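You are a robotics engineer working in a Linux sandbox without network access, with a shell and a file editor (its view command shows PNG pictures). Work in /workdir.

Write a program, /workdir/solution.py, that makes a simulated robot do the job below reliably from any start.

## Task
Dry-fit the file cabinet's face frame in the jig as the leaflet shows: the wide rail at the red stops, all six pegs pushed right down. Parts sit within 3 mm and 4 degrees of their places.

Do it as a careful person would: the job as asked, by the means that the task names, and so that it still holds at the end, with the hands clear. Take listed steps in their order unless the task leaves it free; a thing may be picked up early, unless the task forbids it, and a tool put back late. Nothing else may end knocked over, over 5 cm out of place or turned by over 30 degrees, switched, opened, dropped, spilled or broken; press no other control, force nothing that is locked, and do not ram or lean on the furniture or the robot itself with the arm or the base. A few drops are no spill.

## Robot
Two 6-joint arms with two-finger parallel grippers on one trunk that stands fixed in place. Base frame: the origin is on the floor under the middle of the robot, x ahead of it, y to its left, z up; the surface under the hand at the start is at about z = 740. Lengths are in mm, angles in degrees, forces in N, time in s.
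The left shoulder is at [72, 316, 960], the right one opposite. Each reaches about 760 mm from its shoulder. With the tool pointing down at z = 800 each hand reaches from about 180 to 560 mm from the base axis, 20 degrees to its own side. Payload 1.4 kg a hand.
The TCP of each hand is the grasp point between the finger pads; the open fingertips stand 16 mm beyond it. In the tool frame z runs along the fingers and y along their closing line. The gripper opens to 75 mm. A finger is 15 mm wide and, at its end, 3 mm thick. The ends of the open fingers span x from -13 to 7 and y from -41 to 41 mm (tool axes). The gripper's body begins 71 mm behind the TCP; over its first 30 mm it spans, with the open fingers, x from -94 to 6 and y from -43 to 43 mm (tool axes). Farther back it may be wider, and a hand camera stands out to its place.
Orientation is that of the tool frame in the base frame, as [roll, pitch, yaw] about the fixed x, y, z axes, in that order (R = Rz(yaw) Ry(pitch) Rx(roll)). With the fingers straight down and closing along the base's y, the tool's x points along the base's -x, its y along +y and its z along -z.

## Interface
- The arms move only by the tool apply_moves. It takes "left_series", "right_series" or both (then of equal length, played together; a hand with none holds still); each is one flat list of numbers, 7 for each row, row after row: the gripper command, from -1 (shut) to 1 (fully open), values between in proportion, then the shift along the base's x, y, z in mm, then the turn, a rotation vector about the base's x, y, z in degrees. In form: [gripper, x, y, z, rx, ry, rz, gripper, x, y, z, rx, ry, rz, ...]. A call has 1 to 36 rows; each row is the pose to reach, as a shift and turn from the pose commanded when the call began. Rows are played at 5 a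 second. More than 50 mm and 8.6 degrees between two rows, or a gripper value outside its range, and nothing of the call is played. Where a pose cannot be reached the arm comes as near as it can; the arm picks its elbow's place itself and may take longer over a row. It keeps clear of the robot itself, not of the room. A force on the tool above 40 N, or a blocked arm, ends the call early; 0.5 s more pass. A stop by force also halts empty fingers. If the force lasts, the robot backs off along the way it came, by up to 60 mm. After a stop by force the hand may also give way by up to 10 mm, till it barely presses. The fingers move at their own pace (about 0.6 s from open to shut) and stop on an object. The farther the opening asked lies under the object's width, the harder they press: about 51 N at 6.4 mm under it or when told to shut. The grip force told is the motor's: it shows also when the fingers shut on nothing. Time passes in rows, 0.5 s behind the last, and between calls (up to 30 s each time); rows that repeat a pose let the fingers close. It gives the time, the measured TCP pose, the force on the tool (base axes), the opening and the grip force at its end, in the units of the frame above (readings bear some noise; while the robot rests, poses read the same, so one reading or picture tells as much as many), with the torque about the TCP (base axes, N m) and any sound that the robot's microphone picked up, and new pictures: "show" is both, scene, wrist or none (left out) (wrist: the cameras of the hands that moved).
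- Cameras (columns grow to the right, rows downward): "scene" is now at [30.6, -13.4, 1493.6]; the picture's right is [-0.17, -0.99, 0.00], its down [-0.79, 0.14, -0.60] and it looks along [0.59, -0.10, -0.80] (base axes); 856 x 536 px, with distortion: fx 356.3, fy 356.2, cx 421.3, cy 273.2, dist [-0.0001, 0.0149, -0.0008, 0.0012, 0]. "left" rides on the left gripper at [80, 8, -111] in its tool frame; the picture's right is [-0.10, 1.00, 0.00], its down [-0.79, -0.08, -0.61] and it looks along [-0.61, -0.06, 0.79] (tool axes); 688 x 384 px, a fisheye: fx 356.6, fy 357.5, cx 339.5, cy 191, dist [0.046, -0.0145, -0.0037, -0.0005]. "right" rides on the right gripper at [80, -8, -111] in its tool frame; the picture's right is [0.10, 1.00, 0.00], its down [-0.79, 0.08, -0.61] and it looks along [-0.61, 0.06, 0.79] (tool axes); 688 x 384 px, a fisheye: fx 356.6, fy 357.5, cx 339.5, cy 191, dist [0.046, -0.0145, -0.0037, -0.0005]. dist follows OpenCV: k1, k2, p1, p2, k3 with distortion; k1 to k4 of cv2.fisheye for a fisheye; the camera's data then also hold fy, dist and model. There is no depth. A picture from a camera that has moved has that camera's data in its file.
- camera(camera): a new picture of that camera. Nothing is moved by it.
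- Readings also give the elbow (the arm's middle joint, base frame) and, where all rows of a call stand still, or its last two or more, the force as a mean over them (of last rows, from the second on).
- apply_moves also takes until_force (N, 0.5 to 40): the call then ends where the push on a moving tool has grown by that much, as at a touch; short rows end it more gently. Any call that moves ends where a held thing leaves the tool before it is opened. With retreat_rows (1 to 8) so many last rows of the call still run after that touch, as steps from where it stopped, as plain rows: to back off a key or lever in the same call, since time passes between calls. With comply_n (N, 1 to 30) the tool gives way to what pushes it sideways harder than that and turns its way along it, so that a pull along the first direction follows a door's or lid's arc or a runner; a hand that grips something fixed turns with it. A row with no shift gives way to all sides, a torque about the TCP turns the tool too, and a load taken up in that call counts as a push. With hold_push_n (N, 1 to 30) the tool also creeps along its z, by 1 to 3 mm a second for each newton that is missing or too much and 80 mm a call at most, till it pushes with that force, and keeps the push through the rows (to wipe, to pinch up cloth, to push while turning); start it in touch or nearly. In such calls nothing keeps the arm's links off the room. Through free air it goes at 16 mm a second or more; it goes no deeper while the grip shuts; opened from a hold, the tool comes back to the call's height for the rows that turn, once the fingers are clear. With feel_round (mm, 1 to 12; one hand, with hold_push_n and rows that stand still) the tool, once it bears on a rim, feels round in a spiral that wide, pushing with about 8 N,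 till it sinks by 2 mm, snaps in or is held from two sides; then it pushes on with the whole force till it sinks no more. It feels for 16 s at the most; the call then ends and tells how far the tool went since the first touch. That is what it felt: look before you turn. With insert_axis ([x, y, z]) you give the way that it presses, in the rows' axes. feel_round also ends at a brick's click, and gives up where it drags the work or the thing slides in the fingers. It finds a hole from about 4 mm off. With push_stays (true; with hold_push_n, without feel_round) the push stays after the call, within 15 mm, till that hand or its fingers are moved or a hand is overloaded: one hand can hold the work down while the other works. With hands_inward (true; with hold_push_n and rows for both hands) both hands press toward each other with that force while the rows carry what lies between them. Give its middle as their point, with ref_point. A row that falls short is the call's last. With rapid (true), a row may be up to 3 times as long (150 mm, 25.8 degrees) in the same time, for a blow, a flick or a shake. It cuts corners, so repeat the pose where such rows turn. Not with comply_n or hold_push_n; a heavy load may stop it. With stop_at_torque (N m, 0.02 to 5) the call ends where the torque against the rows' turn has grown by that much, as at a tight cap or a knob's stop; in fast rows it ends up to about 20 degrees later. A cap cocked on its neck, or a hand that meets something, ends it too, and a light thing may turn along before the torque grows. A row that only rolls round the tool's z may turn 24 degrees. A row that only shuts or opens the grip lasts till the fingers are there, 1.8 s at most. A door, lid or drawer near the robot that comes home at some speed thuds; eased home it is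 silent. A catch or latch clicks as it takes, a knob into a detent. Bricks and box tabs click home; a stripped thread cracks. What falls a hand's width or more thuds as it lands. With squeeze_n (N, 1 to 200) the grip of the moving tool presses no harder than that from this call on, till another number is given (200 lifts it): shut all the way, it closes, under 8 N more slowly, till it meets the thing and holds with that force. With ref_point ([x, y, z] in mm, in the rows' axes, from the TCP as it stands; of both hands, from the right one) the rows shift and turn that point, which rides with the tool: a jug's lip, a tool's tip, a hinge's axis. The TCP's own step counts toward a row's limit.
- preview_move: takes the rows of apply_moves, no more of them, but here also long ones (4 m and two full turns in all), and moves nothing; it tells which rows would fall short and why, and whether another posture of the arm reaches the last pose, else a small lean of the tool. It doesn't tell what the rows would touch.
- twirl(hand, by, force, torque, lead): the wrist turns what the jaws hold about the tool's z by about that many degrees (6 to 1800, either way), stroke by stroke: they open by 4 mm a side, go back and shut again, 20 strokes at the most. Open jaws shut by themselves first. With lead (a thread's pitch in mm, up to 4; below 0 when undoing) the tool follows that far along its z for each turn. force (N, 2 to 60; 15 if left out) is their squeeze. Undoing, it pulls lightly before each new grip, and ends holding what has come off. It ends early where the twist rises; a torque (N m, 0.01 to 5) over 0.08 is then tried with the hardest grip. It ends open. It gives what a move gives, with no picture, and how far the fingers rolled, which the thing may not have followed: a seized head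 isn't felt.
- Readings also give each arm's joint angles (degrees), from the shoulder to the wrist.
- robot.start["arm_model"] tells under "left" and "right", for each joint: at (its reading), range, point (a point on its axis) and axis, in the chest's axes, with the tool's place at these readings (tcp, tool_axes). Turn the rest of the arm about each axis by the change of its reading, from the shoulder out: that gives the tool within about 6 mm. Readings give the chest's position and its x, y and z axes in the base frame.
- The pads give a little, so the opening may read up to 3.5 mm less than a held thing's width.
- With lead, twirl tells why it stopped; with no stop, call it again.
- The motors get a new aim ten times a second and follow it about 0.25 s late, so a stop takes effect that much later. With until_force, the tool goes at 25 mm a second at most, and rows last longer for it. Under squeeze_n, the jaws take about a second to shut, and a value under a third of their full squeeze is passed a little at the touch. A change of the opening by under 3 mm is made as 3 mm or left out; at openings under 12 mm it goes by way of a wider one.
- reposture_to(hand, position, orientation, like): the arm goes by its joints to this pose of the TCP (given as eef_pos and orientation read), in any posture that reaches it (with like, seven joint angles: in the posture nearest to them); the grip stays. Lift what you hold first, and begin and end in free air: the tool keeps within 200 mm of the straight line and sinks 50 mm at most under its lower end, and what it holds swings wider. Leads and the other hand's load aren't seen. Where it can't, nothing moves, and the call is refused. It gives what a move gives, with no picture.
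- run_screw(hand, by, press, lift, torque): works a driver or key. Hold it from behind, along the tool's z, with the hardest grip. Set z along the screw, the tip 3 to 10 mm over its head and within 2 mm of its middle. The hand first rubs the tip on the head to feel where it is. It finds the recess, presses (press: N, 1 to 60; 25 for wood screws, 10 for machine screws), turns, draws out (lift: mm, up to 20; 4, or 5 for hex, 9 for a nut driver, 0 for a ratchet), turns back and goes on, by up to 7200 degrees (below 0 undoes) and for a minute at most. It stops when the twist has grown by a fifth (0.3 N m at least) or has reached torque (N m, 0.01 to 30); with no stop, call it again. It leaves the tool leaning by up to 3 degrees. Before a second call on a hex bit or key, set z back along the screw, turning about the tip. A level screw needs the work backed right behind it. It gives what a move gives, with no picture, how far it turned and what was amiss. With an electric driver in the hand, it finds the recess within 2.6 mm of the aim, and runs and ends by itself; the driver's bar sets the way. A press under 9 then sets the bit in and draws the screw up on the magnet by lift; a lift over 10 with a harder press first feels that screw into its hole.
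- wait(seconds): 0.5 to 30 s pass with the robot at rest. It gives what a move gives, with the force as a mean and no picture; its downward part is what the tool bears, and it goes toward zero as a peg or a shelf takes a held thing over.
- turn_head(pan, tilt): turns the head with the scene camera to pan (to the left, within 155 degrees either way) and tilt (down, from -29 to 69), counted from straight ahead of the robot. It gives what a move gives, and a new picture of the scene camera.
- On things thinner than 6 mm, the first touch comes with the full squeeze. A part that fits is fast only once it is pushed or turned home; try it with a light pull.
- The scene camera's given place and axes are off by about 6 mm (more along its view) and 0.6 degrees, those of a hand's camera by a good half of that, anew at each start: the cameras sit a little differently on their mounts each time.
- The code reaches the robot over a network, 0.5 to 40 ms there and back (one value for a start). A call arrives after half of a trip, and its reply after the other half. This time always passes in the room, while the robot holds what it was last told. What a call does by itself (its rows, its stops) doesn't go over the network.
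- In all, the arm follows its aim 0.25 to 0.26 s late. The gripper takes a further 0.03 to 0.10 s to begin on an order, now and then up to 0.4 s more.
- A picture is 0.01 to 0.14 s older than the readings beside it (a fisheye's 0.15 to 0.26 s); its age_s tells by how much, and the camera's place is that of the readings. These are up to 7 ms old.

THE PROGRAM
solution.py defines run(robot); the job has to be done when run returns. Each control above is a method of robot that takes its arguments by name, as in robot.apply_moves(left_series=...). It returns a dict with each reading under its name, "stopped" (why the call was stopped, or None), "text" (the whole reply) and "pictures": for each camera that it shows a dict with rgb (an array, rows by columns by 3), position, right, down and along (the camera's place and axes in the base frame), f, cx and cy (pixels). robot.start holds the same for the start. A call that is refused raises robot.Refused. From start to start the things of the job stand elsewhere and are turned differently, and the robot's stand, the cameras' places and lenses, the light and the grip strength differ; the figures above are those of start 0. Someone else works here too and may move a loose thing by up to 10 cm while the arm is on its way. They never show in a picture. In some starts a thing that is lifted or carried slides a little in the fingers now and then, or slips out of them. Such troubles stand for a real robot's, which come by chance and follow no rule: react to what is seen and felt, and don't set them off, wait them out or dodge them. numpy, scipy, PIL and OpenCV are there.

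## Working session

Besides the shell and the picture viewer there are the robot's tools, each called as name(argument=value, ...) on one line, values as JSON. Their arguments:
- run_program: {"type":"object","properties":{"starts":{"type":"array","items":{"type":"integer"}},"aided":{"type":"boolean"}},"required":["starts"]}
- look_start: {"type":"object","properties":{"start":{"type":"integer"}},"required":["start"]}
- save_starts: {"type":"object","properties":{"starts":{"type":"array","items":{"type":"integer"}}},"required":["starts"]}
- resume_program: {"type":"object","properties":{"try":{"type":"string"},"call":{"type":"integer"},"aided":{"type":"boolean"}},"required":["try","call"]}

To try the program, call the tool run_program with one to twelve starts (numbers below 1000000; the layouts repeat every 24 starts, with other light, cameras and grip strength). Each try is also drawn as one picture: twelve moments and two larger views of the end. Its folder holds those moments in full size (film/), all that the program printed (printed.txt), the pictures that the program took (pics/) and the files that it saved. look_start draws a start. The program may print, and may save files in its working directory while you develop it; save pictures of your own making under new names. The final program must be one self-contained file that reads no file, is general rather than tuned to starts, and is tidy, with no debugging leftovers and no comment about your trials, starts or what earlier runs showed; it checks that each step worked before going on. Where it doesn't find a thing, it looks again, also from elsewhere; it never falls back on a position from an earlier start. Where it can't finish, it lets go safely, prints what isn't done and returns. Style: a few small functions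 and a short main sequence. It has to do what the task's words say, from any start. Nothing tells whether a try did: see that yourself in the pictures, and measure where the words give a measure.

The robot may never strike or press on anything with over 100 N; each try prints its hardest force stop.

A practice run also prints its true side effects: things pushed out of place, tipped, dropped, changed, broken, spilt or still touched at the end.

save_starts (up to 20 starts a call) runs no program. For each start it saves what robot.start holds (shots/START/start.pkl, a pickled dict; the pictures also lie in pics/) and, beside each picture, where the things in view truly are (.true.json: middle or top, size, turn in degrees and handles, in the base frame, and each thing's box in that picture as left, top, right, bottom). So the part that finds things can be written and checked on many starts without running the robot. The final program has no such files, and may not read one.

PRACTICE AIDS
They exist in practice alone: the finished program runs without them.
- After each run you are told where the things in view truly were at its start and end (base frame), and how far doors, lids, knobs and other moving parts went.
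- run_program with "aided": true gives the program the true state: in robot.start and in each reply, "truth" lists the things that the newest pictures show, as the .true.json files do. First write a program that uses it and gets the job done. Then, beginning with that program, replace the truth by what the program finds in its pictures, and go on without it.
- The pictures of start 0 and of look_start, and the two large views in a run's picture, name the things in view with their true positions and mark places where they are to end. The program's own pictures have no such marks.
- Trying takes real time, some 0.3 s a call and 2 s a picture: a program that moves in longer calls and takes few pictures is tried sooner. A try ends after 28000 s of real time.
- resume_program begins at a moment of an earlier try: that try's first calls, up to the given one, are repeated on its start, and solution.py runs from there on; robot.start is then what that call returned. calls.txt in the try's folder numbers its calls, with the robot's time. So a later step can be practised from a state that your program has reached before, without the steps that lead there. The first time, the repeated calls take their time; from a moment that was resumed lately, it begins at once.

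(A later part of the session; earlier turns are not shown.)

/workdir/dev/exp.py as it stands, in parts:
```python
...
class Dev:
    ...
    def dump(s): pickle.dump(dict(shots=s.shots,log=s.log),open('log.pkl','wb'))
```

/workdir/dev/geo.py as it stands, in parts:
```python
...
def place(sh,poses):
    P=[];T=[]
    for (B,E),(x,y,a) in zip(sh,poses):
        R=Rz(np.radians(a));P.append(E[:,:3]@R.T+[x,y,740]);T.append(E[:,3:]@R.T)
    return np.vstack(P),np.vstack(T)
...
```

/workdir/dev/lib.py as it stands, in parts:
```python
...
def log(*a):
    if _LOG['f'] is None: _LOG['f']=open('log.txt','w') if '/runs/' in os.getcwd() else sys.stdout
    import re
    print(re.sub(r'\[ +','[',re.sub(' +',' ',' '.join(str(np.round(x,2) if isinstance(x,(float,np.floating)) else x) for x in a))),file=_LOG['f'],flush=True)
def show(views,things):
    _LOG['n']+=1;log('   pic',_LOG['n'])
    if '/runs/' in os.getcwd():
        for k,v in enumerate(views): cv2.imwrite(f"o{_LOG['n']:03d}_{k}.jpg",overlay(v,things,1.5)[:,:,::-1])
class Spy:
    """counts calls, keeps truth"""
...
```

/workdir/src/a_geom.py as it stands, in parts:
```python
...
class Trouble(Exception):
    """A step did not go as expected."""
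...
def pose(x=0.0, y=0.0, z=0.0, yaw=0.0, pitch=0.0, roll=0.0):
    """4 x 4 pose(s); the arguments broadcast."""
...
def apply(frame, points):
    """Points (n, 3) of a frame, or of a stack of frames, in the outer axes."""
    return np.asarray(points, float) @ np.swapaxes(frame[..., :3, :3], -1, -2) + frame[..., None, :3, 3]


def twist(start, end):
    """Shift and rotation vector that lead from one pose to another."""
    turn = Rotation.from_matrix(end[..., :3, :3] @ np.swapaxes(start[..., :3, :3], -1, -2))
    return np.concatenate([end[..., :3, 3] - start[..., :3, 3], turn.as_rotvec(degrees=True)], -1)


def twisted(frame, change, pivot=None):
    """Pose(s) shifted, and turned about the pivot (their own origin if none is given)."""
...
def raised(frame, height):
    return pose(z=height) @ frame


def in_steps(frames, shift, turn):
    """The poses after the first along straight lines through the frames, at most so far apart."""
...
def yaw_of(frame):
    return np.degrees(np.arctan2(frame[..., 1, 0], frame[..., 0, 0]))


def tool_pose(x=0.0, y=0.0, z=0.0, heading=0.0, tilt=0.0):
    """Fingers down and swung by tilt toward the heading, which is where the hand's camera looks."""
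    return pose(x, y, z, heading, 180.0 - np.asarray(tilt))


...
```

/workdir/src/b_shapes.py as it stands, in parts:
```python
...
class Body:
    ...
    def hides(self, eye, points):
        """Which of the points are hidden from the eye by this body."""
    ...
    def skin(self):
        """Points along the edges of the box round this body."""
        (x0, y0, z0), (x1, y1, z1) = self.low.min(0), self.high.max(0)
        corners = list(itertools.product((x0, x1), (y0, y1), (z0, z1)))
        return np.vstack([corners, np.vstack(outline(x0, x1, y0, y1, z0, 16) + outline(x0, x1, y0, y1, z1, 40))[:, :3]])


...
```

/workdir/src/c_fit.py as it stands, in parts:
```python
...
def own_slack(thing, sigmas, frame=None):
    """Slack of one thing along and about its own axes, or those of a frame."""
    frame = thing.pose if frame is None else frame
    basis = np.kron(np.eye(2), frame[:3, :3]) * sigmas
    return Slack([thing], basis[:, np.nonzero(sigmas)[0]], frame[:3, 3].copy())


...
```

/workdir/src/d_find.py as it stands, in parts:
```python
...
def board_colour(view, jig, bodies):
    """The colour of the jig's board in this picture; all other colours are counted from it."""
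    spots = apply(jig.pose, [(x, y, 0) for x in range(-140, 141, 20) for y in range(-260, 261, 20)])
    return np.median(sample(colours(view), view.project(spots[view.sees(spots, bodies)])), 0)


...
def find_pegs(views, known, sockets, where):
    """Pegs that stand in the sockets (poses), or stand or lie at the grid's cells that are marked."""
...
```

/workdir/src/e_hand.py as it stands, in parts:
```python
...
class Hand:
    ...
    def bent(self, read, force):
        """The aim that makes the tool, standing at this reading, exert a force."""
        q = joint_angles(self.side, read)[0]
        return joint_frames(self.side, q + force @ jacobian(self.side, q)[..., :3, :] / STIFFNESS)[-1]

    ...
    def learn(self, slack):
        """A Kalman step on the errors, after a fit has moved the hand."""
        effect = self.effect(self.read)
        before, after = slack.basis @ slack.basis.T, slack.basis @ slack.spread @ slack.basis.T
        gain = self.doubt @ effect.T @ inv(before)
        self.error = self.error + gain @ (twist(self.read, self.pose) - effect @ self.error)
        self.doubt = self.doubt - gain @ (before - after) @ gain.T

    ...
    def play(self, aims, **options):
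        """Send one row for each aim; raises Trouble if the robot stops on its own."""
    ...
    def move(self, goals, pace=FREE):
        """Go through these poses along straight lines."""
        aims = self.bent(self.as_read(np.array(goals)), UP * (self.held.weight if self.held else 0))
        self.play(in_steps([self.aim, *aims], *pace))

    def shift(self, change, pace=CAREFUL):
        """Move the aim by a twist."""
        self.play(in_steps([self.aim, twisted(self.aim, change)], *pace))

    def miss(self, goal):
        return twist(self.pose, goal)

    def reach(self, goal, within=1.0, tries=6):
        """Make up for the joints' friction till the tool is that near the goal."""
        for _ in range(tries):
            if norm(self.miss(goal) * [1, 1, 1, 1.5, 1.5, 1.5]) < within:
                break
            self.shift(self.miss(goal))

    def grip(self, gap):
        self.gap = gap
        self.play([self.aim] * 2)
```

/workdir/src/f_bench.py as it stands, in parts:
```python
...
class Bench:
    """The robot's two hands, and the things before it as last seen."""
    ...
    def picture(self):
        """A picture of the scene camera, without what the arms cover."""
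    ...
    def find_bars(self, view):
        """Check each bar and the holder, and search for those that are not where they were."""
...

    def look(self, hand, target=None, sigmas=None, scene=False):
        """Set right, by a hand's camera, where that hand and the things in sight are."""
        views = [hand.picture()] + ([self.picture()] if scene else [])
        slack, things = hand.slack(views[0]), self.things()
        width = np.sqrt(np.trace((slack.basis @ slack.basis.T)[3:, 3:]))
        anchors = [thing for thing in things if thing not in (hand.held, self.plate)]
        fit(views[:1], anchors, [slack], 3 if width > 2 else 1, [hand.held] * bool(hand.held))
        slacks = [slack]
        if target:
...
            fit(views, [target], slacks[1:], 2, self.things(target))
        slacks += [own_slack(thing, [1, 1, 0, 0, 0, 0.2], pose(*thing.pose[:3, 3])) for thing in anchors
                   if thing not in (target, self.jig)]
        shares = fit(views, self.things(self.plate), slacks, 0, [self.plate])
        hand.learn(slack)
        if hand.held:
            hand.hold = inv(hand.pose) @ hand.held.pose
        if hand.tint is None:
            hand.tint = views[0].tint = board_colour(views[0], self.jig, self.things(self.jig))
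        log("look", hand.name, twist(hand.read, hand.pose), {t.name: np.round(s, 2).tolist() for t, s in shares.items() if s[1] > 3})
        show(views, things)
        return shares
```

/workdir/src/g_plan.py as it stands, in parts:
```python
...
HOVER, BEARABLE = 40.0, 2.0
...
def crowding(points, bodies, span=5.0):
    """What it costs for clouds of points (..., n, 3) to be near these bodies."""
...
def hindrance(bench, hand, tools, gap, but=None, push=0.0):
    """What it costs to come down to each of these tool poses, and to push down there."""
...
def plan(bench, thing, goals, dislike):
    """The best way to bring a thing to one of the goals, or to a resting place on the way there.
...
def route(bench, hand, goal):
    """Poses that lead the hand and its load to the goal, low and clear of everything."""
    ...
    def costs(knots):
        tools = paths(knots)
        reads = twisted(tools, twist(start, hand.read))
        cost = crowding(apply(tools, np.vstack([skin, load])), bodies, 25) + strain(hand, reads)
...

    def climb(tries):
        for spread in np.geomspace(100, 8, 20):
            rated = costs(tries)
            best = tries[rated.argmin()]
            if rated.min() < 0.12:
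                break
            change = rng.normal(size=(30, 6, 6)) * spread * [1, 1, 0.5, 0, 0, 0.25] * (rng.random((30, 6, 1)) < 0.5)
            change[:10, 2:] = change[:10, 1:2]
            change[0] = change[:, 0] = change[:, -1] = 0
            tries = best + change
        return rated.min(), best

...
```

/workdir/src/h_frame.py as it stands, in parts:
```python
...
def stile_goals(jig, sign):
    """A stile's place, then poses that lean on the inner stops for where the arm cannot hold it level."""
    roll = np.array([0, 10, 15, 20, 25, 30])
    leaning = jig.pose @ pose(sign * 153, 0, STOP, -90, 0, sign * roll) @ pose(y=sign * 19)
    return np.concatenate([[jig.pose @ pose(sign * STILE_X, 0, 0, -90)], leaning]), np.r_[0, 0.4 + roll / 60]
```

```bash
cd /workdir; python3 - <<'E'
p='src/g_plan.py';s=open(p).read()
s=s.replace("        return (cost + cost ** 3)[:, 1:-1].mean(1) + norm(np.diff(knots, axis=1) * [1, 1, 3, 0, 0, 2], axis=2).sum(1) / 10000",
"""        length = norm(np.diff(knots, axis=1) * [1, 1, 5, 0, 0, 2], axis=2).sum(1)
        return (cost + cost ** 3)[:, 1:-1].mean(1) + (length - norm((knots[:, -1] * [1, 1, 5, 0, 0, 2]), axis=1)) / 4000""")
s=s.replace("rated.min() < 0.12","rated.min() < 0.03")
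s+='''

def lookout(bench, point, distance):
    """The hand, and its pose, from which to see a point best from this far."""
    heading, tilt = np.meshgrid(np.arange(-180, 180, 15), (-30, -15, 0, 15, 30))
    tools = (tool_pose(*point, heading, tilt) @ pose(0.61 * distance - 80, 0, 111 - 0.79 * distance)).reshape(-1, 4, 4)
    hidden = [bench.plate.hides(eye, [point])[0] for eye in apply(tools, [(80, 0, -111)])[:, 0]]
    costs = np.array([hindrance(bench, hand, raised(tools, -20), 75) + 2 * np.array(hidden) + ((tilt.ravel() + 10) / 80) ** 2
                      + norm(twist(hand.pose, tools) * [1, 1, 1, 2, 2, 2], axis=1) / 2000 for hand in bench.hands])
    side, k = np.unravel_index(costs.argmin(), costs.shape)
    return bench.hands[side], tools[k]
'''
open(p,'w').write(s)

p='src/f_bench.py';s=open(p).read()
a=s.index("    def look(self")
s=s[:a]+'''    def look(self, hand, target=None, sigmas=None, also=()):
        """Set right, by a hand's camera and any other views, where that hand and the things in sight are."""
        view = hand.picture()
        slack, things = hand.slack(view), self.things(self.plate)
        width = np.sqrt(np.trace((slack.basis @ slack.basis.T)[3:, 3:]))
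        anchors = [thing for thing in things if thing not in (hand.held, target)]
        fit([view], anchors, [slack], 3 if width > 2 else 1, self.things(*anchors))
        views, slacks = [view, *also], [slack]
        if target:
            slacks.append(own_slack(target, sigmas, hand.pose if target is hand.held else None))
            fit(views, [target], slacks[1:], 2, self.things(target))
        slacks += [own_slack(thing, [0.7, 0.7, 0, 0, 0, 0.15], pose(*thing.pose[:3, 3])) for thing in anchors if thing is not self.jig]
        view.shares = fit(views, things, slacks, 0, [self.plate])
        hand.learn(slack)
        if hand.held:
            hand.hold = inv(hand.pose) @ hand.held.pose
        if hand.tint is None:
            hand.tint = view.tint = board_colour(view, self.jig, self.things(self.jig))
        log("look", hand.name, twist(hand.read, hand.pose), " ".join(f"{t.name[:6]}{'*' * (t is target)} {s[0]:.2f}/{s[1]:.0f}" for t, s in view.shares.items() if s[1] > 3))
        show(views, things)
        return view
'''
open(p,'w').write(s)
E
cat > src/i_skills.py <<'E'


# ---------------------------------------------------------------- skills

def park(bench, hand):
    """Take a hand out of the way, and out of the scene camera's view."""
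    goal = tool_pose(130, 540 * hand.side, 1000, 70 * hand.side)
    if norm(hand.miss(goal)) > 40:
        hand.move(route(bench, hand, goal))


def travel(bench, hand, goal):
    park(bench, next(other for other in bench.hands if other is not hand))
    hand.move(route(bench, hand, goal), CARRYING if hand.held else FREE)


def inspect(bench, point, distance, *details):
    """Look at a point from near by."""
    hand, tool = lookout(bench, point, distance)
    hand.gap = 75
    travel(bench, hand, tool)
    return bench.look(hand, *details)


def pick(bench, hand, thing, tool):
    """Take a thing with the tool at this pose, and lift it."""
    grasp, hand.gap = inv(thing.pose) @ tool, thing.width + 16
    travel(bench, hand, raised(tool, HOVER))
    bench.look(hand, thing, [2, 2, 0.5, 0, 0, 0.4])
    tool = thing.pose @ grasp
    hand.move([raised(tool, 22)], CAREFUL)
    hand.reach(raised(tool, 20), 2)
    hand.shift(hand.miss(tool))
    hand.reach(tool, 1.5)
    hand.grip(0)
    log("gripped", hand.miss(tool), hand.opening)
    if not -4 < hand.opening - thing.width < 1.5:
        raise Trouble(f"the fingers did not close on the {thing.name}")
    off = twist(np.eye(4), inv(tool) @ hand.pose) * [1, 0, 1, 0, 1, 0]
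    hand.held, hand.hold = thing, inv(grasp @ twisted(np.eye(4), off))
    height = min((HOVER, 15), key=lambda z: crowding(apply(raised(thing.pose, z + 15), thing.skin()), [bench.plate]))
    hand.move([raised(tool, height)], CAREFUL)


def carry(bench, hand, goal):
    """Bring the held thing over its goal, and see how it sits in the fingers."""
    travel(bench, hand, raised(goal @ inv(hand.hold), HOVER))
    bench.look(hand, hand.held, [3, 0.7, 2, 0.7, 3, 0.5], [bench.picture()])


def let_go(hand):
    """Ease off, open the fingers and lift them clear."""
    hand.play(in_steps([hand.aim, hand.read], *CAREFUL))
    width, hand.held = hand.opening, None
    hand.grip(width + 18)
    hand.move([raised(hand.pose, HOVER + 10)], CAREFUL)
E
cat > src/j_main.py <<'E'


# ---------------------------------------------------------------- the job

def survey(bench):
    """Find all the parts."""
    for hand in bench.hands:
        park(bench, hand)
    bench.robot.turn_head(pan=0, tilt=60)
    views = [bench.picture()]
    bench.find_bars(views[0])
    show(views, bench.things())
    for hand in bench.hands[::-1]:
        travel(bench, hand, tool_pose(340, 250 * hand.side, 930, -10 * hand.side))
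        views.append(bench.look(hand))
    for x in (70, -130):
        views.append(inspect(bench, apply(bench.holder.pose, [(x, 0, 0)])[0], 300))
    where = GRID[..., 0] < bench.jig.pose[0, 3] + 235
    bench.pegs = find_pegs(views, bench.things(), bench.holder.pose @ pose(HOLDER_X, 0, 26), where)
    log("pegs", [p.pose[:3, 3].round() for p in bench.pegs])
E
cat > solution.py <<'E'
import sys; sys.path.insert(0,'/workdir/dev')
from lib import *
def tcmp(B,robot,th):
    robot.camera(camera='scene')
    T=[t for t in robot.truth if th.name.split()[-1] in t['name']];c=apply(th.pose,[(0,0,0 if th.name=='peg' else 9.5)])[0];t=min(T,key=lambda t:norm(t['centre']-c))
    log('TRUTH',t['centre'],t['yaw'],t['tilt'],t['foot_top_z'],'est',c,yaw_of(th.pose),'jig',B.jig.pose[:2,3])
def run(robot):
    robot=Spy(robot);B=Bench(robot);survey(B);free=[1,-1]
    for th in sorted(B.bars[:2],key=lambda b:-b.pose[1,3]):
        G=[stile_goals(B.jig.pose and B.jig if 0 else B.jig,s) for s in free];goals=np.concatenate([g[0] for g in G])
        for k in range(3):
            c,h,take,end=plan(B,th,goals,np.concatenate([g[1] for g in G]));log('CALL',robot.n)
            pick(B,h,th,take);carry(B,h,end);tcmp(B,robot,th);log('CALL',robot.n)
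            tool=end@inv(h.hold);h.move([raised(tool,16)],CAREFUL);h.reach(raised(tool,12),1);B.look(h,th,[1,.3,1,.3,1,.3]);tool=end@inv(h.hold);h.reach(raised(tool,12),1)
            log('miss',h.miss(raised(tool,12)));h.shift(h.miss(tool));log('miss',h.miss(tool));h.shift(np.array([0,0,-10.,0,0,0]));log('miss',h.miss(tool));tcmp(B,robot,th)
            let_go(h);B.look(h,th,[3,6,4,10,1,1],[B.picture()]);tcmp(B,robot,th);log('pose',twist(end,th.pose))
            e=norm(goals[:,:3,3]-end[:3,3],axis=1)
            if e.min()<.1: free.pop(e.argmin()//7);break
    for h in B.hands: park(B,h)
E
python3 /tmp/p2.py 1 0 1 5 13 | grep -v peg
```

```text
0 [482. -80.]
  stile 0.72 left (537,233,762 h3 t15 r0) -> (402,54,774 h59 t15 r-0) 1.4s route 40.0 0.0s clear 21 jig strain 0.0 zmax 814
  stile 0.06 left (402,54,774 h-121 t15 r0) -> (301,-80,774 h-90 t15 r0) 0.1s route 40.0 0.0s clear 33 jig strain 0.0 zmax 814
  stile 1.73 right (533,-415,762 h-2 t15 r0) -> (451,-157,774 h-74 t15 r-0) 1.1s route 40.0 0.3s clear 16 stile strain 0.0 zmax 826
  stile 1.06 right (451,-157,774 h106 t30 r0) -> (641,-80,787 h90 t30 r-30) 1.2s route 40.0 0.0s clear 39 jig strain 0.1 zmax 827
  wide rail 0.10 left (498,313,762 h-1 t15 r0) -> (502,128,774 h0 t15 r-0) 0.0s route 40.0 0.4s clear 21 stile strain 0.0 zmax 815
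  narrow rail 0.06 right (465,-501,762 h0 t15 r0) -> (482,-181,774 h0 t15 r0) 0.0s route 40.0 0.4s clear 21 stile strain 0.0 zmax 819
  narrow rail 0.11 right (482,-604,761 h12 t30 r0) -> (482,-294,774 h0 t30 r0) 0.0s route 40.0 0.0s clear 19 stile strain 0.0 zmax 814
1 [432.  70.]
  stile 0.06 left (454,391,762 h-2 t15 r0) -> (251,70,774 h-90 t15 r-0) 0.1s route 40.0 0.4s clear 21 jig strain 0.0 zmax 819
  stile 1.57 right (568,-255,761 h-2 t30 r0) -> (442,-58,774 h-55 t30 r-0) 1.5s route 40.0 0.0s clear 18 stile strain 0.0 zmax 814
  stile 0.87 left (442,-58,774 h-55 t30 r-0) -> (596,70,786 h-90 t30 r20) 1.5s route 40.0 0.0s clear 31 stile strain 0.1 zmax 826
  wide rail 0.06 left (387,477,762 h3 t15 r0) -> (432,278,774 h0 t15 r0) 0.0s route 40.0 0.2s clear 21 stile strain 0.0 zmax 823
  narrow rail 0.06 right (501,-372,762 h1 t15 r0) -> (432,-31,774 h0 t15 r0) 0.0s route 40.0 0.3s clear 21 stile strain 0.0 zmax 830
  narrow rail 0.06 right (418,-469,762 h-9 t15 r0) -> (432,-144,774 h0 t15 r-0) 0.0s route 40.0 0.0s clear 19 stile strain 0.0 zmax 814
5 [382. -80.]
  stile 0.68 left (403,243,762 h3 t15 r0) -> (216,-80,785 h-90 t15 r-15) 1.5s route 15 0.7s clear 10 plate strain 0.0 zmax 851
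  stile 0.80 right (404,-400,762 h-2 t-15 r0) -> (550,-100,784 h-90 t-15 r10) 1.6s route 15 5.3s clear 5 stile strain 0.8 zmax 853
  wide rail 0.06 left (453,327,762 h-2 t15 r0) -> (382,128,774 h0 t15 r-0) 0.0s route 40.0 0.4s clear 19 plate strain 0.0 zmax 823
  narrow rail 0.06 right (370,-468,762 h-2 t15 r0) -> (382,-181,774 h0 t15 r-0) 0.0s route 40.0 0.4s clear 18 plate strain 0.0 zmax 821
  narrow rail 0.06 right (413,-584,762 h-5 t15 r0) -> (382,-294,774 h0 t15 r-0) 0.0s route 40.0 0.0s clear 19 stile strain 0.0 zmax 814
13 [482. 120.]
  stile 0.10 left (583,431,761 h-2 t30 r0) -> (301,120,774 h-90 t30 r-0) 0.1s route 40.0 0.6s clear 22 jig strain 0.0 zmax 820
  stile 1.74 right (543,-205,761 h-1 t30 r0) -> (371,120,774 h88 t30 r-0) 1.2s route 40.0 0.3s clear 21 stile strain 0.0 zmax 822
  stile 1.04 left (371,120,774 h-92 t-15 r0) -> (641,120,788 h90 t-15 r-30) 1.3s route 40.0 2.0s clear 17 plate strain 0.1 zmax 830
  wide rail 0.06 left (445,524,762 h2 t15 r0) -> (482,328,774 h0 t15 r0) 0.0s route 40.0 0.4s clear 21 stile strain 0.0 zmax 817
  narrow rail 0.11 right (506,-283,761 h3 t30 r0) -> (482,19,774 h0 t30 r0) 0.0s route 40.0 0.5s clear 21 stile strain 0.0 zmax 824
  narrow rail 0.06 right (472,-374,762 h6 t15 r0) -> (482,-94,774 h0 t15 r0) 0.0s route 40.0 0.0s clear 19 stile strain 0.0 zmax 814
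```

run_program(starts=[1], aided=true)

```text
start 1: the program ran to its end; ended at 214 s after 120 calls; force stops 0; side effects: none; picture: runs/012_start1/film.png
truly, at the start (base frame, mm): maple stile middle [454.0, 391.0, 750.0], turned -2.0 degrees; maple stile middle [568.0, -255.0, 750.0], turned -2.0 degrees; wide maple rail middle [387.0, 477.0, 749.0], turned -87.0 degrees; narrow maple rail middle [501.0, -372.0, 749.0], turned -89.0 degrees; narrow maple rail middle [418.0, -469.0, 749.0], turned -99.0 degrees; walnut peg middle [202.0, 565.0, 760.0], turned 45.0 degrees; walnut peg middle [337.0, 555.0, 766.0], turned -90.0 degrees; walnut peg middle [379.0, 555.0, 766.0], turned -90.0 degrees; walnut peg middle [421.0, 555.0, 766.0], turned -90.0 degrees; walnut peg middle [463.0, 555.0, 766.0], turned -90.0 degrees; walnut peg middle [505.0, 555.0, 766.0], turned -90.0 degrees
truly, at the end (base frame, mm): maple stile middle [251.0, 70.0, 762.0], turned -90.0 degrees; maple stile middle [609.0, 70.0, 766.0], turned -90.0 degrees; wide maple rail middle [387.0, 477.0, 749.0], turned -87.0 degrees; narrow maple rail middle [501.0, -372.0, 749.0], turned -89.0 degrees; narrow maple rail middle [418.0, -469.0, 749.0], turned -99.0 degrees; walnut peg middle [202.0, 565.0, 760.0], turned 45.0 degrees; walnut peg middle [337.0, 555.0, 766.0], turned -90.0 degrees; walnut peg middle [379.0, 555.0, 766.0], turned -90.0 degrees; walnut peg middle [421.0, 555.0, 766.0], turned -90.0 degrees; walnut peg middle [463.0, 555.0, 766.0], turned -90.0 degrees; walnut peg middle [505.0, 555.0, 766.0], turned -90.0 degrees; plywood partition middle [375.0, -790.0, 794.0], turned -90.0 degrees; thin back panel middle [455.0, -730.0, 791.0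], turned 0.0 degrees; right grooved side middle [375.0, -850.0, 794.0], turned -90.0 degrees
```

```bash
cd /workdir; cut -c1-190 runs/012_start1/log.txt
```

```text
route [0.23]
l 34 lag [0.43 0.05 -0.17 0.36 0. -0.14] F [-1.3 -2. -2.5] 74.9 
l 2 lag [0.9 0.2 -0.6 0.44 0.05 -0.2 ] F [0. -1.4 -1.4] 74.9 
route [0.14]
r 34 lag [0.04 -0.47 -1.13 -0.36 0.16 0.05] F [-1.2 2.7 -1.6] 74.9 
r 6 lag [0.3 -0.2 -1.1 -0.32 -0.01 0.3 ] F [1.6 0.5 -1.5] 74.9 
 pic 1
route [0.04]
r 34 lag [-1.35 -0.65 0.67 0.11 -0.07 -0.51] F [-4.4 -0.7 -3. ] 74.9 
r 2 lag [-1.6 -0.9 0.4 0.23 -0.16 -0.6 ] F [-6.6 -2.4 -2.3] 74.9 
look right [0.35 3.14 -1.13 0.73 -0.37 -0.53] jig 0.93/169 stile 0.97/56 stile 0.97/116 wide r 0.95/18 narrow 0.98/55 narrow 1.00/35
 pic 2
route [0.04]
r 28 lag [1.07 -0.58 0.02 -0.42 -0.01 0.07] F [0.8 -4.8 1.8] 74.9 
route [0.04]
l 32 lag [-0.1 0.1 0.4 -0.1 0.02 -0.3 ] F [-4. 1. -1.6] 74.9 
look left [1.05 1.77 0.56 -0.38 -1.34 -0.29] jig 0.95/124 holder 0.57/64 stile 0.92/60 stile 0.99/50 wide r 0.95/52 narrow 0.95/19 narrow 0.98/24
 pic 3
route [0.0]
l 20 lag [0.17 -0.85 1.81 0.41 -0.33 -0.29] F [6.6 4.9 1.4] 74.9 
look left [0.83 2.1 0.5 -0.04 -1.38 -0.35] jig 0.92/56 holder 0.72/116 stile 0.83/123 wide r 0.72/29
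 pic 4
route [0.0]
l 20 lag [-0.45 -0.45 -1.31 -0.1 0.27 -0.55] F [4.6 4.7 1. ] 74.9 
look left [0.57 3.59 -1.02 0.36 -1.52 -0.37] holder 0.72/107 stile 0.84/44 wide r 1.00/102
 pic 5
pegs [array([463., 557., 766.]), array([505., 557., 766.]), array([337., 557., 766.]), array([421., 557., 766.]), array([379., 557., 766.]), array([202., 567., 760.])]
plan stile [454.51 393.18 740. ] 0.06 0 place 7 14 0.03 0.03
CALL 20
route [0.0]
l 34 lag [0.19 2.57 1.87 0.26 -0.29 0.48] F [1.2 1.2 1.1] 54.0 
l 6 lag [-1.06 1.23 2.06 0.32 0.11 0.47] F [-4.3 -0.8 1.3] 54.0 
look left [0.77 2.86 1.71 -0.14 -1.26 -0.12] jig 0.81/73 holder 0.70/48 stile* 0.88/96 stile 0.31/21 wide r 0.86/31 peg 0.92/19 peg 0.90/17 peg 0.92/21
 pic 6
l 4 lag [0.94 1.13 2.92 0.09 -0.17 0.14] F [2.4 1.5 1.8] 54.0 
l 2 lag [1.98 1.86 3.75 0.27 -0.43 0.19] F [-0.2 0. 0.4] 54.0 
l 5 lag [0.67 1.86 2.81 0.18 -0.29 0.27] F [-5.1 -0.2 1.6] 54.0 
l 2 lag [0.47 1.86 2.51 0.18 -0.19 0.17] F [-0.5 0.1 0.3] 37.9 
gripped [1.26 0.11 1.25 0.08 -0.24 0.04] 37.9
l 10 lag [-6.72 -0.39 -9.5 -0.43 1.61 0.24] F [0.7 -0.4 -4.8] 37.9 
route [0.03]
l 34 lag [-3.86 1.78 -4.44 -0.21 1.06 0.08] F [-2.3 -1. -3.9] 37.9 
l 14 lag [-3.5 4.3 -3.21 0.39 0.68 -0.18] F [-2.5 3.8 -1.8] 37.9 
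look left [0.7 2.43 -2.08 -0.34 -1.05 -0.45] jig 0.87/255 holder 0.19/13 stile* 0.89/123 stile 0.91/135 wide r 0.64/16 narrow 0.82/49 narrow 0.83/58 peg 0.00/4 peg 0.14/4
 pic 7
TRUTH [248.0, 73.0, 801.0] -90.0 0 [791.0, 811.0] est [248.76 75.53 799.66] -90.38 jig [431.84 72.4 ]
CALL 35
l 5 lag [-1.78 2.44 -1.66 0.46 0.7 -0.07] F [-0.1 0.5 -0.5] 37.9 
l 2 lag [-1.66 2.09 -0.55 0.16 0.67 -0.07] F [0.5 -0.6 -0.4] 37.9 
l 1 lag [-1.7 2.26 -1.31 0.16 0.75 -0.1 ] F [-0.2 0.3 -1.2] 37.9 
look left [0.58 2.84 -1.53 -0.32 -1. -0.46] jig 0.78/74 stile* 0.85/46 stile 0.94/37 narrow 0.76/12
 pic 8
miss [0.46 -0.35 0.34 -0.01 -0.12 0.06]
l 3 lag [-1.66 2.11 -0.94 0.07 0.87 -0.25] F [0.6 -0.2 1. ] 37.9 
miss [-0.17 0.06 -0.45 0.09 -0.12 0.15]
l 3 lag [-1.96 1.81 7.06 0.17 0.39 -0.13] F [-0.9 3.1 8.9] 37.9 
miss [0.11 0.35 1.51 -0.01 0.36 0.02]
TRUTH [251.0, 70.0, 762.0] -90.0 1 [752.0, 771.0] est [250.79 72.13 760.49] -90.05 jig [431.84 72.4 ]
l 2 lag [0. -0.1 0.5 0. 0. -0. ] F [2.8 -1.5 -1.5] 37.9 
l 2 lag [0.2 0.1 0.3 -0. 0.1 0.07] F [1.1 0.6 0.1] 55.7 
l 11 lag [-1.15 1.16 -2.22 0.2 0.2 -0.05] F [1.1 -0.8 -1.9] 55.7 
look left [0.31 2.81 -1.6 -0.29 -1. -0.45] jig 0.84/301 holder 0.49/13 stile* 0.89/170 stile 0.91/144 wide r 0.70/16 narrow 0.82/49 narrow 0.83/57 peg 0.06/4 peg 0.12/4
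 pic 9
TRUTH [251.0, 70.0, 762.0] -90.0 0 [752.0, 771.0] est [251.09 72.6 761.37] -89.98 jig [431.84 72.4 ]
pose [0.19 0.11 -0.63 -0.07 0.32 0.04]
plan stile [567.57 -251.62 740. ] 1.6 1 place 100 7 0.05 1.55
CALL 50
route [0.03]
l 34 lag [0.55 -0.54 -1.2 -0.28 -0.36 -0.25] F [-0.4 -1.5 -1.6] 55.7 
l 14 lag [-0.24 0.73 -0.7 0.41 -0.08 -0.41] F [0.8 4.3 2.1] 55.7 
route [0.02]
r 20 lag [-1.84 -2.97 0.62 0.05 -0.11 -0.41] F [-8.8 -1.2 0.5] 54.0 
look right [0.02 0.07 -0.76 0.76 -0.09 0.04] jig 0.91/129 stile* 0.90/80 narrow 0.98/22 narrow 0.96/44
 pic 10
r 4 lag [0.16 -1.67 3.16 -0.02 -0.06 -0.09] F [-0.6 0.3 0.6] 54.0 
r 2 lag [0.63 -0.71 3.03 -0.05 -0.03 0.01] F [-0.9 -0.8 1.3] 54.0 
r 4 lag [1. -0.56 3.38 0.01 -0.2 0.06] F [1. 0.6 0.6] 54.0 
r 2 lag [1.4 -0.46 3.18 -0.08 -0.4 0.01] F [-1.3 -0.8 -0.1] 37.7 
gripped [-0.72 -0.19 -0.15 0.04 0.39 0. ] 37.7
r 11 lag [-9.02 -2.42 -14.74 -0.17 2.6 -0.16] F [9.5 2.3 -5.2] 37.7 
route [0.03]
r 20 lag [-3.72 -1.22 -4.2 0.17 0.86 0.28] F [-2.6 -3.2 -2.6] 37.7 
look right [0.3 -1.1 -3.25 0.36 0.18 -0.37] jig 0.92/255 holder 0.98/46 stile 0.99/107 stile* 0.95/100 wide r 0.83/53 narrow 0.92/57 narrow 0.85/55 peg 1.00/4 peg 1.00/4 peg 1.00/4 peg 1.00/
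 pic 11
TRUTH [443.0, -61.0, 804.0] -55.0 1 [791.0, 816.0] est [443.6 -59.35 803.63] -54.88 jig [431.84 72.4 ]
CALL 65
r 5 lag [-2.87 -1.67 -2.89 -0.02 0.74 0.08] F [0.9 0.6 -0.6] 37.7 
r 2 lag [-2.14 -2.33 -3.11 -0.16 0.61 0.17] F [-0.1 -1.3 -1.6] 37.7 
r 1 lag [-2.53 -2.47 -3.73 -0.31 0.47 0.25] F [-0.5 -1.3 -2.5] 37.7 
look right [0.05 -1.64 -2.94 0.29 0.28 -0.36] jig 0.94/87 stile* 0.87/57 narrow 0.96/32 narrow 0.95/51
 pic 12
miss [0.48 0.55 0.24 0.18 -0.01 -0.1 ]
r 3 lag [-2.61 -1.72 -2.26 -0.16 0.71 0.25] F [-0.2 -0.7 -1. ] 37.7 
miss [0.1 -0.66 -1.39 -0.15 -0.23 0. ]
r 3 lag [-2.01 -1.42 5.24 -0.15 0.51 0.35] F [0.2 0.3 2.7] 37.7 
miss [-0.49 -0.93 1.11 -0.16 -0.03 -0.1 ]
TRUTH [442.0, -57.0, 762.0] -55.0 0 [752.0, 771.0] est [442.68 -55.12 760.89] -54.92 jig [431.84 72.4 ]
r 2 lag [-0.3 0.1 0.4 -0.05 0.07 -0.05] F [1. 1.4 -0.4] 37.7 
r 2 lag [-0. -0.3 0.3 -0.05 0.07 -0.05] F [0.2 0.1 0.8] 55.7 
r 11 lag [-0.68 -1.26 -5.81 -0.2 0.28 -0. ] F [0.8 -0.8 -1.1] 55.7 
look right [0.06 -0.58 -3.03 0.33 0.14 -0.37] jig 0.93/269 holder 0.99/45 stile 0.97/109 stile* 0.93/117 wide r 0.84/53 narrow 0.92/53 narrow 0.87/73 peg 1.00/4 peg 1.00/4 peg 1.00/4 peg 1.0
 pic 13
TRUTH [443.0, -57.0, 762.0] -55.0 0 [752.0, 771.0] est [442.53 -55.01 761.25] -54.99 jig [431.84 72.4 ]
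pose [0.32 1.07 -0.75 -0.07 0.14 0.03]
plan stile [442.51 -55.02 751.75] 0.96 0 place 4 7 0.13 0.84
CALL 80
route [0.03]
r 32 lag [1.6 0.23 -0.56 -0.27 0.05 -0.02] F [-0.7 7.4 -4.5] 55.7 
route [0.03]
l 34 lag [-1.57 1.45 -0.62 0.3 0.24 0.06] F [-0.1 0.8 0.1] 55.7 
l 10 lag [0.79 0.44 1.71 -0.35 -0.24 -0.35] F [-6.2 5.3 0.6] 55.7 
look left [-0.03 3.81 -1.38 0.16 -1.06 -0.36] jig 0.70/115 stile 1.00/8 stile* 0.80/79 narrow 0.90/42 narrow 0.90/60
 pic 14
l 4 lag [0.86 0.06 3.58 -0.44 -0.08 -0.13] F [2.6 -2.5 1. ] 55.7 
l 2 lag [0.72 -0.35 4.92 -0.59 -0.25 -0.33] F [-1.1 1.7 1.1] 55.7 
l 5 lag [0.01 -0.13 3.55 -0.17 -0.02 -0.12] F [-0.5 0. 0.6] 55.7 
l 1 lag [0.3 0.42 2.53 0.1 0.22 0.15] F [2.2 -3.2 -0.3] 55.7 
l 2 lag [1.1 -0.78 2.83 -0.29 -0.28 0.05] F [1.2 -1.3 1.8] 37.7 
gripped [-1.08 0.65 0.68 0.12 0.26 -0.15] 37.7
l 11 lag [-6.16 7.5 -15.62 1.88 1.84 0.42] F [-2.4 1.6 -2.1] 37.7 
route [0.01]
l 20 lag [-7.58 3.92 -10.4 0.94 1.81 0.46] F [-10.3 1.9 -1.3] 37.7 
look left [-1.68 3.52 0.6 0. -0.9 -0.53] jig 0.82/164 holder 0.98/45 stile 0.94/151 stile* 0.78/119 wide r 0.70/9 narrow 0.82/55 narrow 0.80/53 peg 1.00/4 peg 1.00/4 peg 1.00/4 peg 1.00/4 pe
 pic 15
TRUTH [598.0, 68.0, 819.0] -90.0 20 [802.0, 836.0] est [598.06 70.47 818.43] -90.23 jig [431.84 72.4 ]
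CALL 96
l 5 lag [-8.09 2.62 -9.09 0.66 2.29 0.22] F [9.6 -4.4 -3.4] 37.7 
l 2 lag [-8.25 2.16 -7.34 0.43 2.15 0.34] F [9.7 -4.3 -3.5] 37.7 
l 1 lag [-9.23 2.17 -9.45 0.58 2.3 0.18] F [-2.8 -0.4 -1.2] 37.7 
l 1 lag [-9.33 1.3 -10.07 0.69 2.36 -0.04] F [6.4 -1.6 -3.3] 37.7 
l 1 lag [-9.12 2.02 -12.87 0.96 2.22 0.04] F [11.5 -4.1 -4.7] 37.7 
l 1 lag [-9.39 4.16 -16.54 1.29 2.32 0.07] F [-1. 0.2 -3.2] 37.7 
l 1 lag [-11.12 4.71 -19.4 1.45 2.64 0.2 ] F [3.1 -1.3 -3.7] 37.7 
look left [-1.82 3.66 0.59 0. -0.98 -0.49] jig 0.69/30 stile 0.57/32 stile* 0.63/56 narrow 0.65/17 narrow 0.88/13
 pic 16
l 1 lag [-10.8 4.26 -17.92 1.43 2.56 0.21] F [-6.3 2.6 -2.3] 37.7 
l 1 lag [-10.05 3.79 -15.4 1.39 2.4 0.27] F [3.2 -2. -2. ] 37.7 
l 1 lag [-9.68 4.12 -14.97 1.35 2.24 0.32] F [3.2 -1.3 -2. ] 37.7 
miss [-0.4 -0.35 -0.45 0.04 0.16 -0.05]
l 3 lag [-8.57 4.46 -9.92 0.96 2.32 0.27] F [0. -0.1 1. ] 37.7 
miss [-1.19 -0.43 -5.09 0.41 -0.08 0.05]
l 3 lag [-6.97 2.96 -4.12 0.78 1.91 0.31] F [2.4 -0.8 -0.1] 37.7 
miss [-2.83 1.02 -0.92 0.58 0.34 0.01]
TRUTH [602.0, 69.0, 776.0] -90.0 20 [759.0, 793.0] est [602.33 71.21 775.86] -90.04 jig [431.84 72.4 ]
l 2 lag [-1.1 1.6 -1.3 0.33 0.12 0.1 ] F [-7.1 1.4 0.5] 37.7 
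l 2 lag [-1.3 1. -1.1 0.31 0.03 -0.05] F [0.5 0.5 1. ] 55.7 
l 10 lag [-2.71 -0.75 -6.84 0.09 0.52 -0.09] F [-8.9 3.7 -0.6] 55.7 
look left [-1.79 3.66 1.27 -0. -1.08 -0.45] jig 0.86/206 holder 0.98/45 stile 0.91/152 stile* 0.55/143 wide r 0.74/10 narrow 0.80/67 narrow 0.85/78 peg 1.00/4 peg 1.00/4 peg 1.00/4 peg 1.00/
 pic 17
TRUTH [609.0, 70.0, 766.0] -90.0 14 [752.0, 779.0] est [608.59 73.43 770.01] -89.86 jig [431.84 72.4 ]
pose [8.56 1.03 -5.11 -0.42 3.69 0.15]
route [0.02]
l 34 lag [-0.79 0.46 -1. 0.3 0.11 -0.17] F [-2.9 -5.7 -4.3] 55.7 
l 6 lag [-1.34 0.59 -0.18 0.49 -0.01 -0.21] F [-0.1 -3.4 -2.5] 55.7 
```

View /workdir/runs/012_start1/film.png

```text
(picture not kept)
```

```bash
cd /workdir; mkdir -p dev/snaps; cat >> dev/lib.py <<'E'
def snap(B,tag=''):
    r=B.robot;B.robot=None
    for h in B.hands: h.robot=None
    name=f"{os.path.basename(os.getcwd())}_{r.n}";pickle.dump(B,open(f'/workdir/dev/snaps/{name}.pkl','wb'));log('SNAP',name,tag)
    B.robot=r
    for h in B.hands: h.robot=r
def load(name,r):
    B=pickle.load(open(f'/workdir/dev/snaps/{name}.pkl','rb'));B.robot=r;r.n=int(name.split('_')[-1])
    for h in B.hands: h.robot=r
    return B
def tcmp(B,th):
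    if not B.robot.truth: return
    B.robot.camera(camera='scene')
    T=[t for t in B.robot.truth if th.name.split()[-1] in t['name']];c=apply(th.pose,[(0,0,0 if th.name=='peg' else 9.5)])[0];t=min(T,key=lambda t:norm(t['centre']-c))
    log('TRUTH',t['centre'],t['yaw'],t['tilt'],t['foot_top_z'],'est',c,yaw_of(th.pose),'jig',B.jig.pose[:2,3])
E
cat >> src/i_skills.py <<'E'


def touch(bench, spot, push):
    """Bring shut fingertips down on a spot, and give the hand that does it."""
    heading, tilt = np.meshgrid(np.arange(-180, 180, 15), np.arange(-30, 56, 5))
    tools = (tool_pose(*spot, heading, tilt) @ pose(-6 * np.sign(tilt), 0, -16)).reshape(-1, 4, 4)
    costs = np.array([hindrance(bench, hand, raised(tools, 8), 0, push=push) + (tilt.ravel() / 80) ** 2
                      + norm(twist(hand.pose, tools) * [1, 1, 1, 2, 2, 2], axis=1) / 4000 for hand in bench.hands])
    side, k = np.unravel_index(costs.argmin(), costs.shape)
    hand, tool = bench.hands[side], tools[k]
    log("touch", spot, hand.name, heading.flat[k], tilt.flat[k], costs.min())
    hand.gap = 0
    travel(bench, hand, raised(tool, HOVER))
    bench.look(hand)
    hand.move([raised(tool, 10)], CAREFUL)
    hand.reach(raised(tool, 7), 1.5)
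    hand.shift(hand.miss(tool))
    return hand


def examine(bench, bar, goal):
    """See from near by how a bar lies about its place."""
    bar.pose, views = None, []
    for end in (-0.7, 0.7):
        views.append(inspect(bench, apply(goal, [(end * bar.high[0, 0], 0, LAP)])[0], 230))
    best = (0, None)
    for roll in (0, -12, 12):
        bar.pose = goal @ pose(y=-roll / 2, z=abs(roll) / 3, roll=-roll)
        share = fit(views, [bar], [own_slack(bar, [2, 4, 4, 3, 1, 0.6])], 2, bench.things(bar))[bar][0]
        log("hyp", roll, share, twist(goal, bar.pose))
        best = max(best, (share, bar.pose), key=lambda pair: pair[0])
    bar.pose = best[1]
    show(views, bench.things())
E
cat > solution.py <<'E'
import sys; sys.path.insert(0,'/workdir/dev')
from lib import *
def lower(B,h,end,gap):
    th=h.held;tool=end@inv(h.hold);h.move([raised(tool,gap+4)],CAREFUL);h.reach(raised(tool,gap),1);B.look(h,th,[1,.3,1,.3,1,.3]);tool=end@inv(h.hold);h.reach(raised(tool,gap),.8)
    log('miss',h.miss(raised(tool,gap)));h.shift(h.miss(tool));log('miss',h.miss(tool));h.shift(np.array([0,0,-10.,0,0,0]));log('miss',h.miss(tool));tcmp(B,th)
def run(robot):
    robot=Spy(robot);B=Bench(robot);survey(B);free=[1,-1]
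    for th in sorted(B.bars[:2],key=lambda b:-b.pose[1,3]):
        G=[stile_goals(B.jig,s) for s in free];goals=np.concatenate([g[0] for g in G])
        for k in range(3):
            c,h,take,end=plan(B,th,goals,np.concatenate([g[1] for g in G]))
            pick(B,h,th,take);carry(B,h,end);lower(B,h,end,12);let_go(h)
            e=norm(goals[:,:3,3]-end[:3,3],axis=1)
            if e.min()<.1: free.pop(e.argmin()//7);goal=goals[e.argmin()//7*7];break
        for k in range(3):
            snap(B,'stile down');examine(B,th,goal);tcmp(B,th);off=twist(th.pose,goal)
            if abs(off[2])<2: break
            way=off[:3]*[1,1,0];way/=norm(way);h=touch(B,apply(th.pose,[(0,0,THICK)])[0],5);snap(B,'touching');base=h.read
            for f in np.arange(0,7,.7):
                h.play(in_steps([h.aim,h.bent(base,f*way-4*UP)],*CAREFUL));log('rub',f,twist(base,h.read))
                if twist(base,h.read)[:3]@way>norm(off[:2])+3: break
            tcmp(B,th);h.play(in_steps([h.aim,h.read,raised(h.read,50)],*CAREFUL))
    for th,y in zip(B.bars[2:3],RAIL_Y):
        c,h,take,end=plan(B,th,B.jig.pose@pose(0,[y]),np.zeros(1));pick(B,h,th,take);carry(B,h,end);snap(B,'rail over');lower(B,h,end,25);let_go(h);examine(B,th,end);tcmp(B,th)
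    for h in B.hands: park(B,h)
E
cat > /tmp/lg <<'E'
#!/bin/bash
# compact log: hide motion lines
grep -v -E "^(l|r) [0-9]+ lag|^route|^ pic" "$@" | cut -c1-150
E
chmod +x /tmp/lg
```

```text
(no output)
```

run_program(starts=[1], aided=true)

```text
start 1: the program ran to its end; ended at 298 s after 166 calls; force stops 0; side effects: none; picture: runs/013_start1/film.png
truly, at the start (base frame, mm): maple stile middle [454.0, 391.0, 750.0], turned -2.0 degrees; maple stile middle [568.0, -255.0, 750.0], turned -2.0 degrees; wide maple rail middle [387.0, 477.0, 749.0], turned -87.0 degrees; narrow maple rail middle [501.0, -372.0, 749.0], turned -89.0 degrees; narrow maple rail middle [418.0, -469.0, 749.0], turned -99.0 degrees; walnut peg middle [202.0, 565.0, 760.0], turned 45.0 degrees; walnut peg middle [337.0, 555.0, 766.0], turned -90.0 degrees; walnut peg middle [379.0, 555.0, 766.0], turned -90.0 degrees; walnut peg middle [421.0, 555.0, 766.0], turned -90.0 degrees; walnut peg middle [463.0, 555.0, 766.0], turned -90.0 degrees; walnut peg middle [505.0, 555.0, 766.0], turned -90.0 degrees
truly, at the end (base frame, mm): maple stile middle [251.0, 70.0, 762.0], turned -90.0 degrees; maple stile middle [613.0, 70.0, 762.0], turned -90.0 degrees; wide maple rail middle [435.0, 278.0, 767.0], turned -90.0 degrees; narrow maple rail middle [501.0, -372.0, 749.0], turned -89.0 degrees; narrow maple rail middle [418.0, -469.0, 749.0], turned -99.0 degrees; walnut peg middle [202.0, 565.0, 760.0], turned 45.0 degrees; walnut peg middle [337.0, 555.0, 766.0], turned -90.0 degrees; walnut peg middle [379.0, 555.0, 766.0], turned -90.0 degrees; walnut peg middle [421.0, 555.0, 766.0], turned -90.0 degrees; walnut peg middle [463.0, 555.0,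 766.0], turned -90.0 degrees; walnut peg middle [505.0, 555.0, 766.0], turned -90.0 degrees; plywood partition middle [375.0, -790.0, 794.0], turned -90.0 degrees; thin back panel middle [455.0, -730.0, 791.0], turned 0.0 degrees; right grooved side middle [375.0, -850.0, 794.0], turned -90.0 degrees
```

```bash
cd /workdir; /tmp/lg runs/013_start1/log.txt | grep -v ^look | tail -52; tail -32 runs/013_start1/log.txt | grep lag | head -14
```

```text
pegs [array([463., 557., 766.]), array([379., 557., 766.]), array([421., 557., 766.]), array([505., 557., 766.]), array([337., 557., 766.]), array([20
plan stile [454.52 393.17 740. ] 0.06 0 place 7 14 0.03 0.03
gripped [-0.33 -0.78 0.53 -0.03 -0.03 0.34] 37.9
miss [-0.47 0.53 -0.27 -0.08 0.01 -0.07]
miss [-0.17 1.57 -4.12 0.12 0.11 0.11]
miss [-0.8 0.96 -2.14 0.12 0.01 -0.07]
TRUTH [251.0, 69.0, 765.0] -90.0 1 [752.0, 777.0] est [251.67 71.51 764.14] -89.94 jig [431.87 72.47]
SNAP 013_start1_52 stile down
hyp 0 0.94 [0.46 -0.29 -0.23 0.08 0.14 0.01]
hyp -12 0.94 [0.79 -0.21 -0.04 0.12 -1.27 0.01]
hyp 12 0.94 [0.22 -0.29 -0.25 0.09 1.25 0.01]
TRUTH [251.0, 70.0, 762.0] -90.0 0 [752.0, 771.0] est [251.44 72.27 761.95] -90.0 jig [431.87 72.47]
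plan stile [567.84 -251.67 740. ] 1.6 1 place 99 7 0.05 1.55
gripped [-1.62 -0.45 0.48 0.05 0.22 -0.01] 37.7
miss [-0.2 -0.32 0.27 0.01 -0.13 -0.1 ]
miss [-0.99 -0.87 -7.65 -0.34 0.37 -0.15]
miss [-0.56 -0.69 0.34 -0.26 0.43 -0.05]
TRUTH [443.0, -57.0, 762.0] -55.0 1 [752.0, 772.0] est [442.9 -55.28 761.66] -54.96 jig [431.87 72.47]
plan stile [442.75 -55.55 752.06] 0.95 0 place 5 7 0.1 0.84
gripped [-0.63 0.38 -0.61 0.09 0.11 -0.04] 37.7
miss [-0.33 0. -0.14 0.16 0.08 -0.16]
miss [-1.74 1.26 -9.47 0.17 0.53 0.11]
miss [-2.8 0.49 -2.21 0.1 0.65 -0.04]
TRUTH [601.0, 70.0, 777.0] -90.0 25 [759.0, 796.0] est [600.99 71.94 778.4 ] -89.97 jig [431.87 72.47]
SNAP 013_start1_121 stile down
hyp 0 0.83 [-1.64 0.01 -0.13 0.01 0.02 0.04]
hyp -12 0.86 [-1.13 0.26 -0.37 0.05 -0.3 0.14]
hyp 12 0.8 [-2.06 -0.13 0.05 -0.01 0.24 -0.02]
TRUTH [613.0, 70.0, 762.0] -90.0 0 [752.0, 771.0] est [611.69 72.69 761.63] -89.87 jig [431.87 72.47]
plan wide rail [387.06 479.09 740. ] 0.06 0 place 0 1 0.03 0.03
gripped [-0.88 -0.18 0.18 0.12 0.26 0.11] 49.9
SNAP 013_start1_142 rail over
miss [-0.22 0.19 -0.17 0.06 -0.02 0. ]
miss [-1.35 -0.53 -5.33 0.15 0.58 -0.06]
miss [-2.53 0.48 -3.84 0.05 0.88 -0.09]
TRUTH [435.0, 278.0, 767.0] -90.0 2 [752.0, 782.0] est [434.61 279.98 765.8 ] 0.08 jig [431.87 72.47]
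hyp 0 0.82 [2.87 -0.06 5.61 0.26 -1.4 0.06]
hyp -12 0.7 [1.76 1.94 7.84 7.81 -0.56 -0.06]
hyp 12 0.67 [2.11 -2.93 6.59 -11.02 -0.91 0.03]
TRUTH [435.0, 278.0, 767.0] -90.0 2 [752.0, 782.0] est [434.54 280.37 767.6 ] 0.05 jig [431.87 72.47]
l 1 lag [-4.16 1.68 -2.96 -0.12 1. 0.4 ] F [4.1 -0.6 -2.8] 49.9 
l 1 lag [-4.39 1.15 -3.84 0.04 1.02 0.22] F [-2. 0.9 -2.2] 49.9 
l 1 lag [-4.53 0.82 -4.53 0.31 1.04 0.27] F [-0.8 1.5 -3.7] 49.9 
l 1 lag [-4.9 0.85 -5.85 0.34 1.26 0.09] F [-0.9 0.1 -2.7] 49.9 
l 1 lag [-4.77 0.98 -6.69 0.18 1.39 0.17] F [1.4 -0.1 -2.4] 49.9 
l 1 lag [-4.54 0.8 -6.51 0.12 1.41 0.17] F [2.7 0.2 -3.1] 49.9 
l 6 lag [-3.13 1.31 -1.24 -0.04 0.83 0.24] F [-1.4 0. -0.2] 49.9 
l 3 lag [-1.93 0.31 7.26 0.06 0.53 0.26] F [-0.3 1.2 5.4] 49.9 
l 2 lag [0.1 0.4 0.5 -0.1 -0. 0.07] F [-1. -0.1 0.6] 49.9 
l 2 lag [-0. 0.1 0.4 0. -0. 0. ] F [-0.9 -0.2 -0.1] 67.9 
l 11 lag [-1.16 0.31 -3.6 -0. 0.4 0.1 ] F [-0.5 0.7 -0.6] 67.9 
l 20 lag [2.4 1.12 -1.36 0.12 -0.32 0.14] F [3.5 1.8 -1.2] 74.9 
l 20 lag [-1.27 -1.61 1.64 -0.16 0.16 -0.09] F [-10.8 0.9 1.1] 74.9 
l 20 lag [1.16 -0.06 -0.82 0.34 -0.09 0.03] F [-0.7 -3.5 -1.7] 74.9 
```

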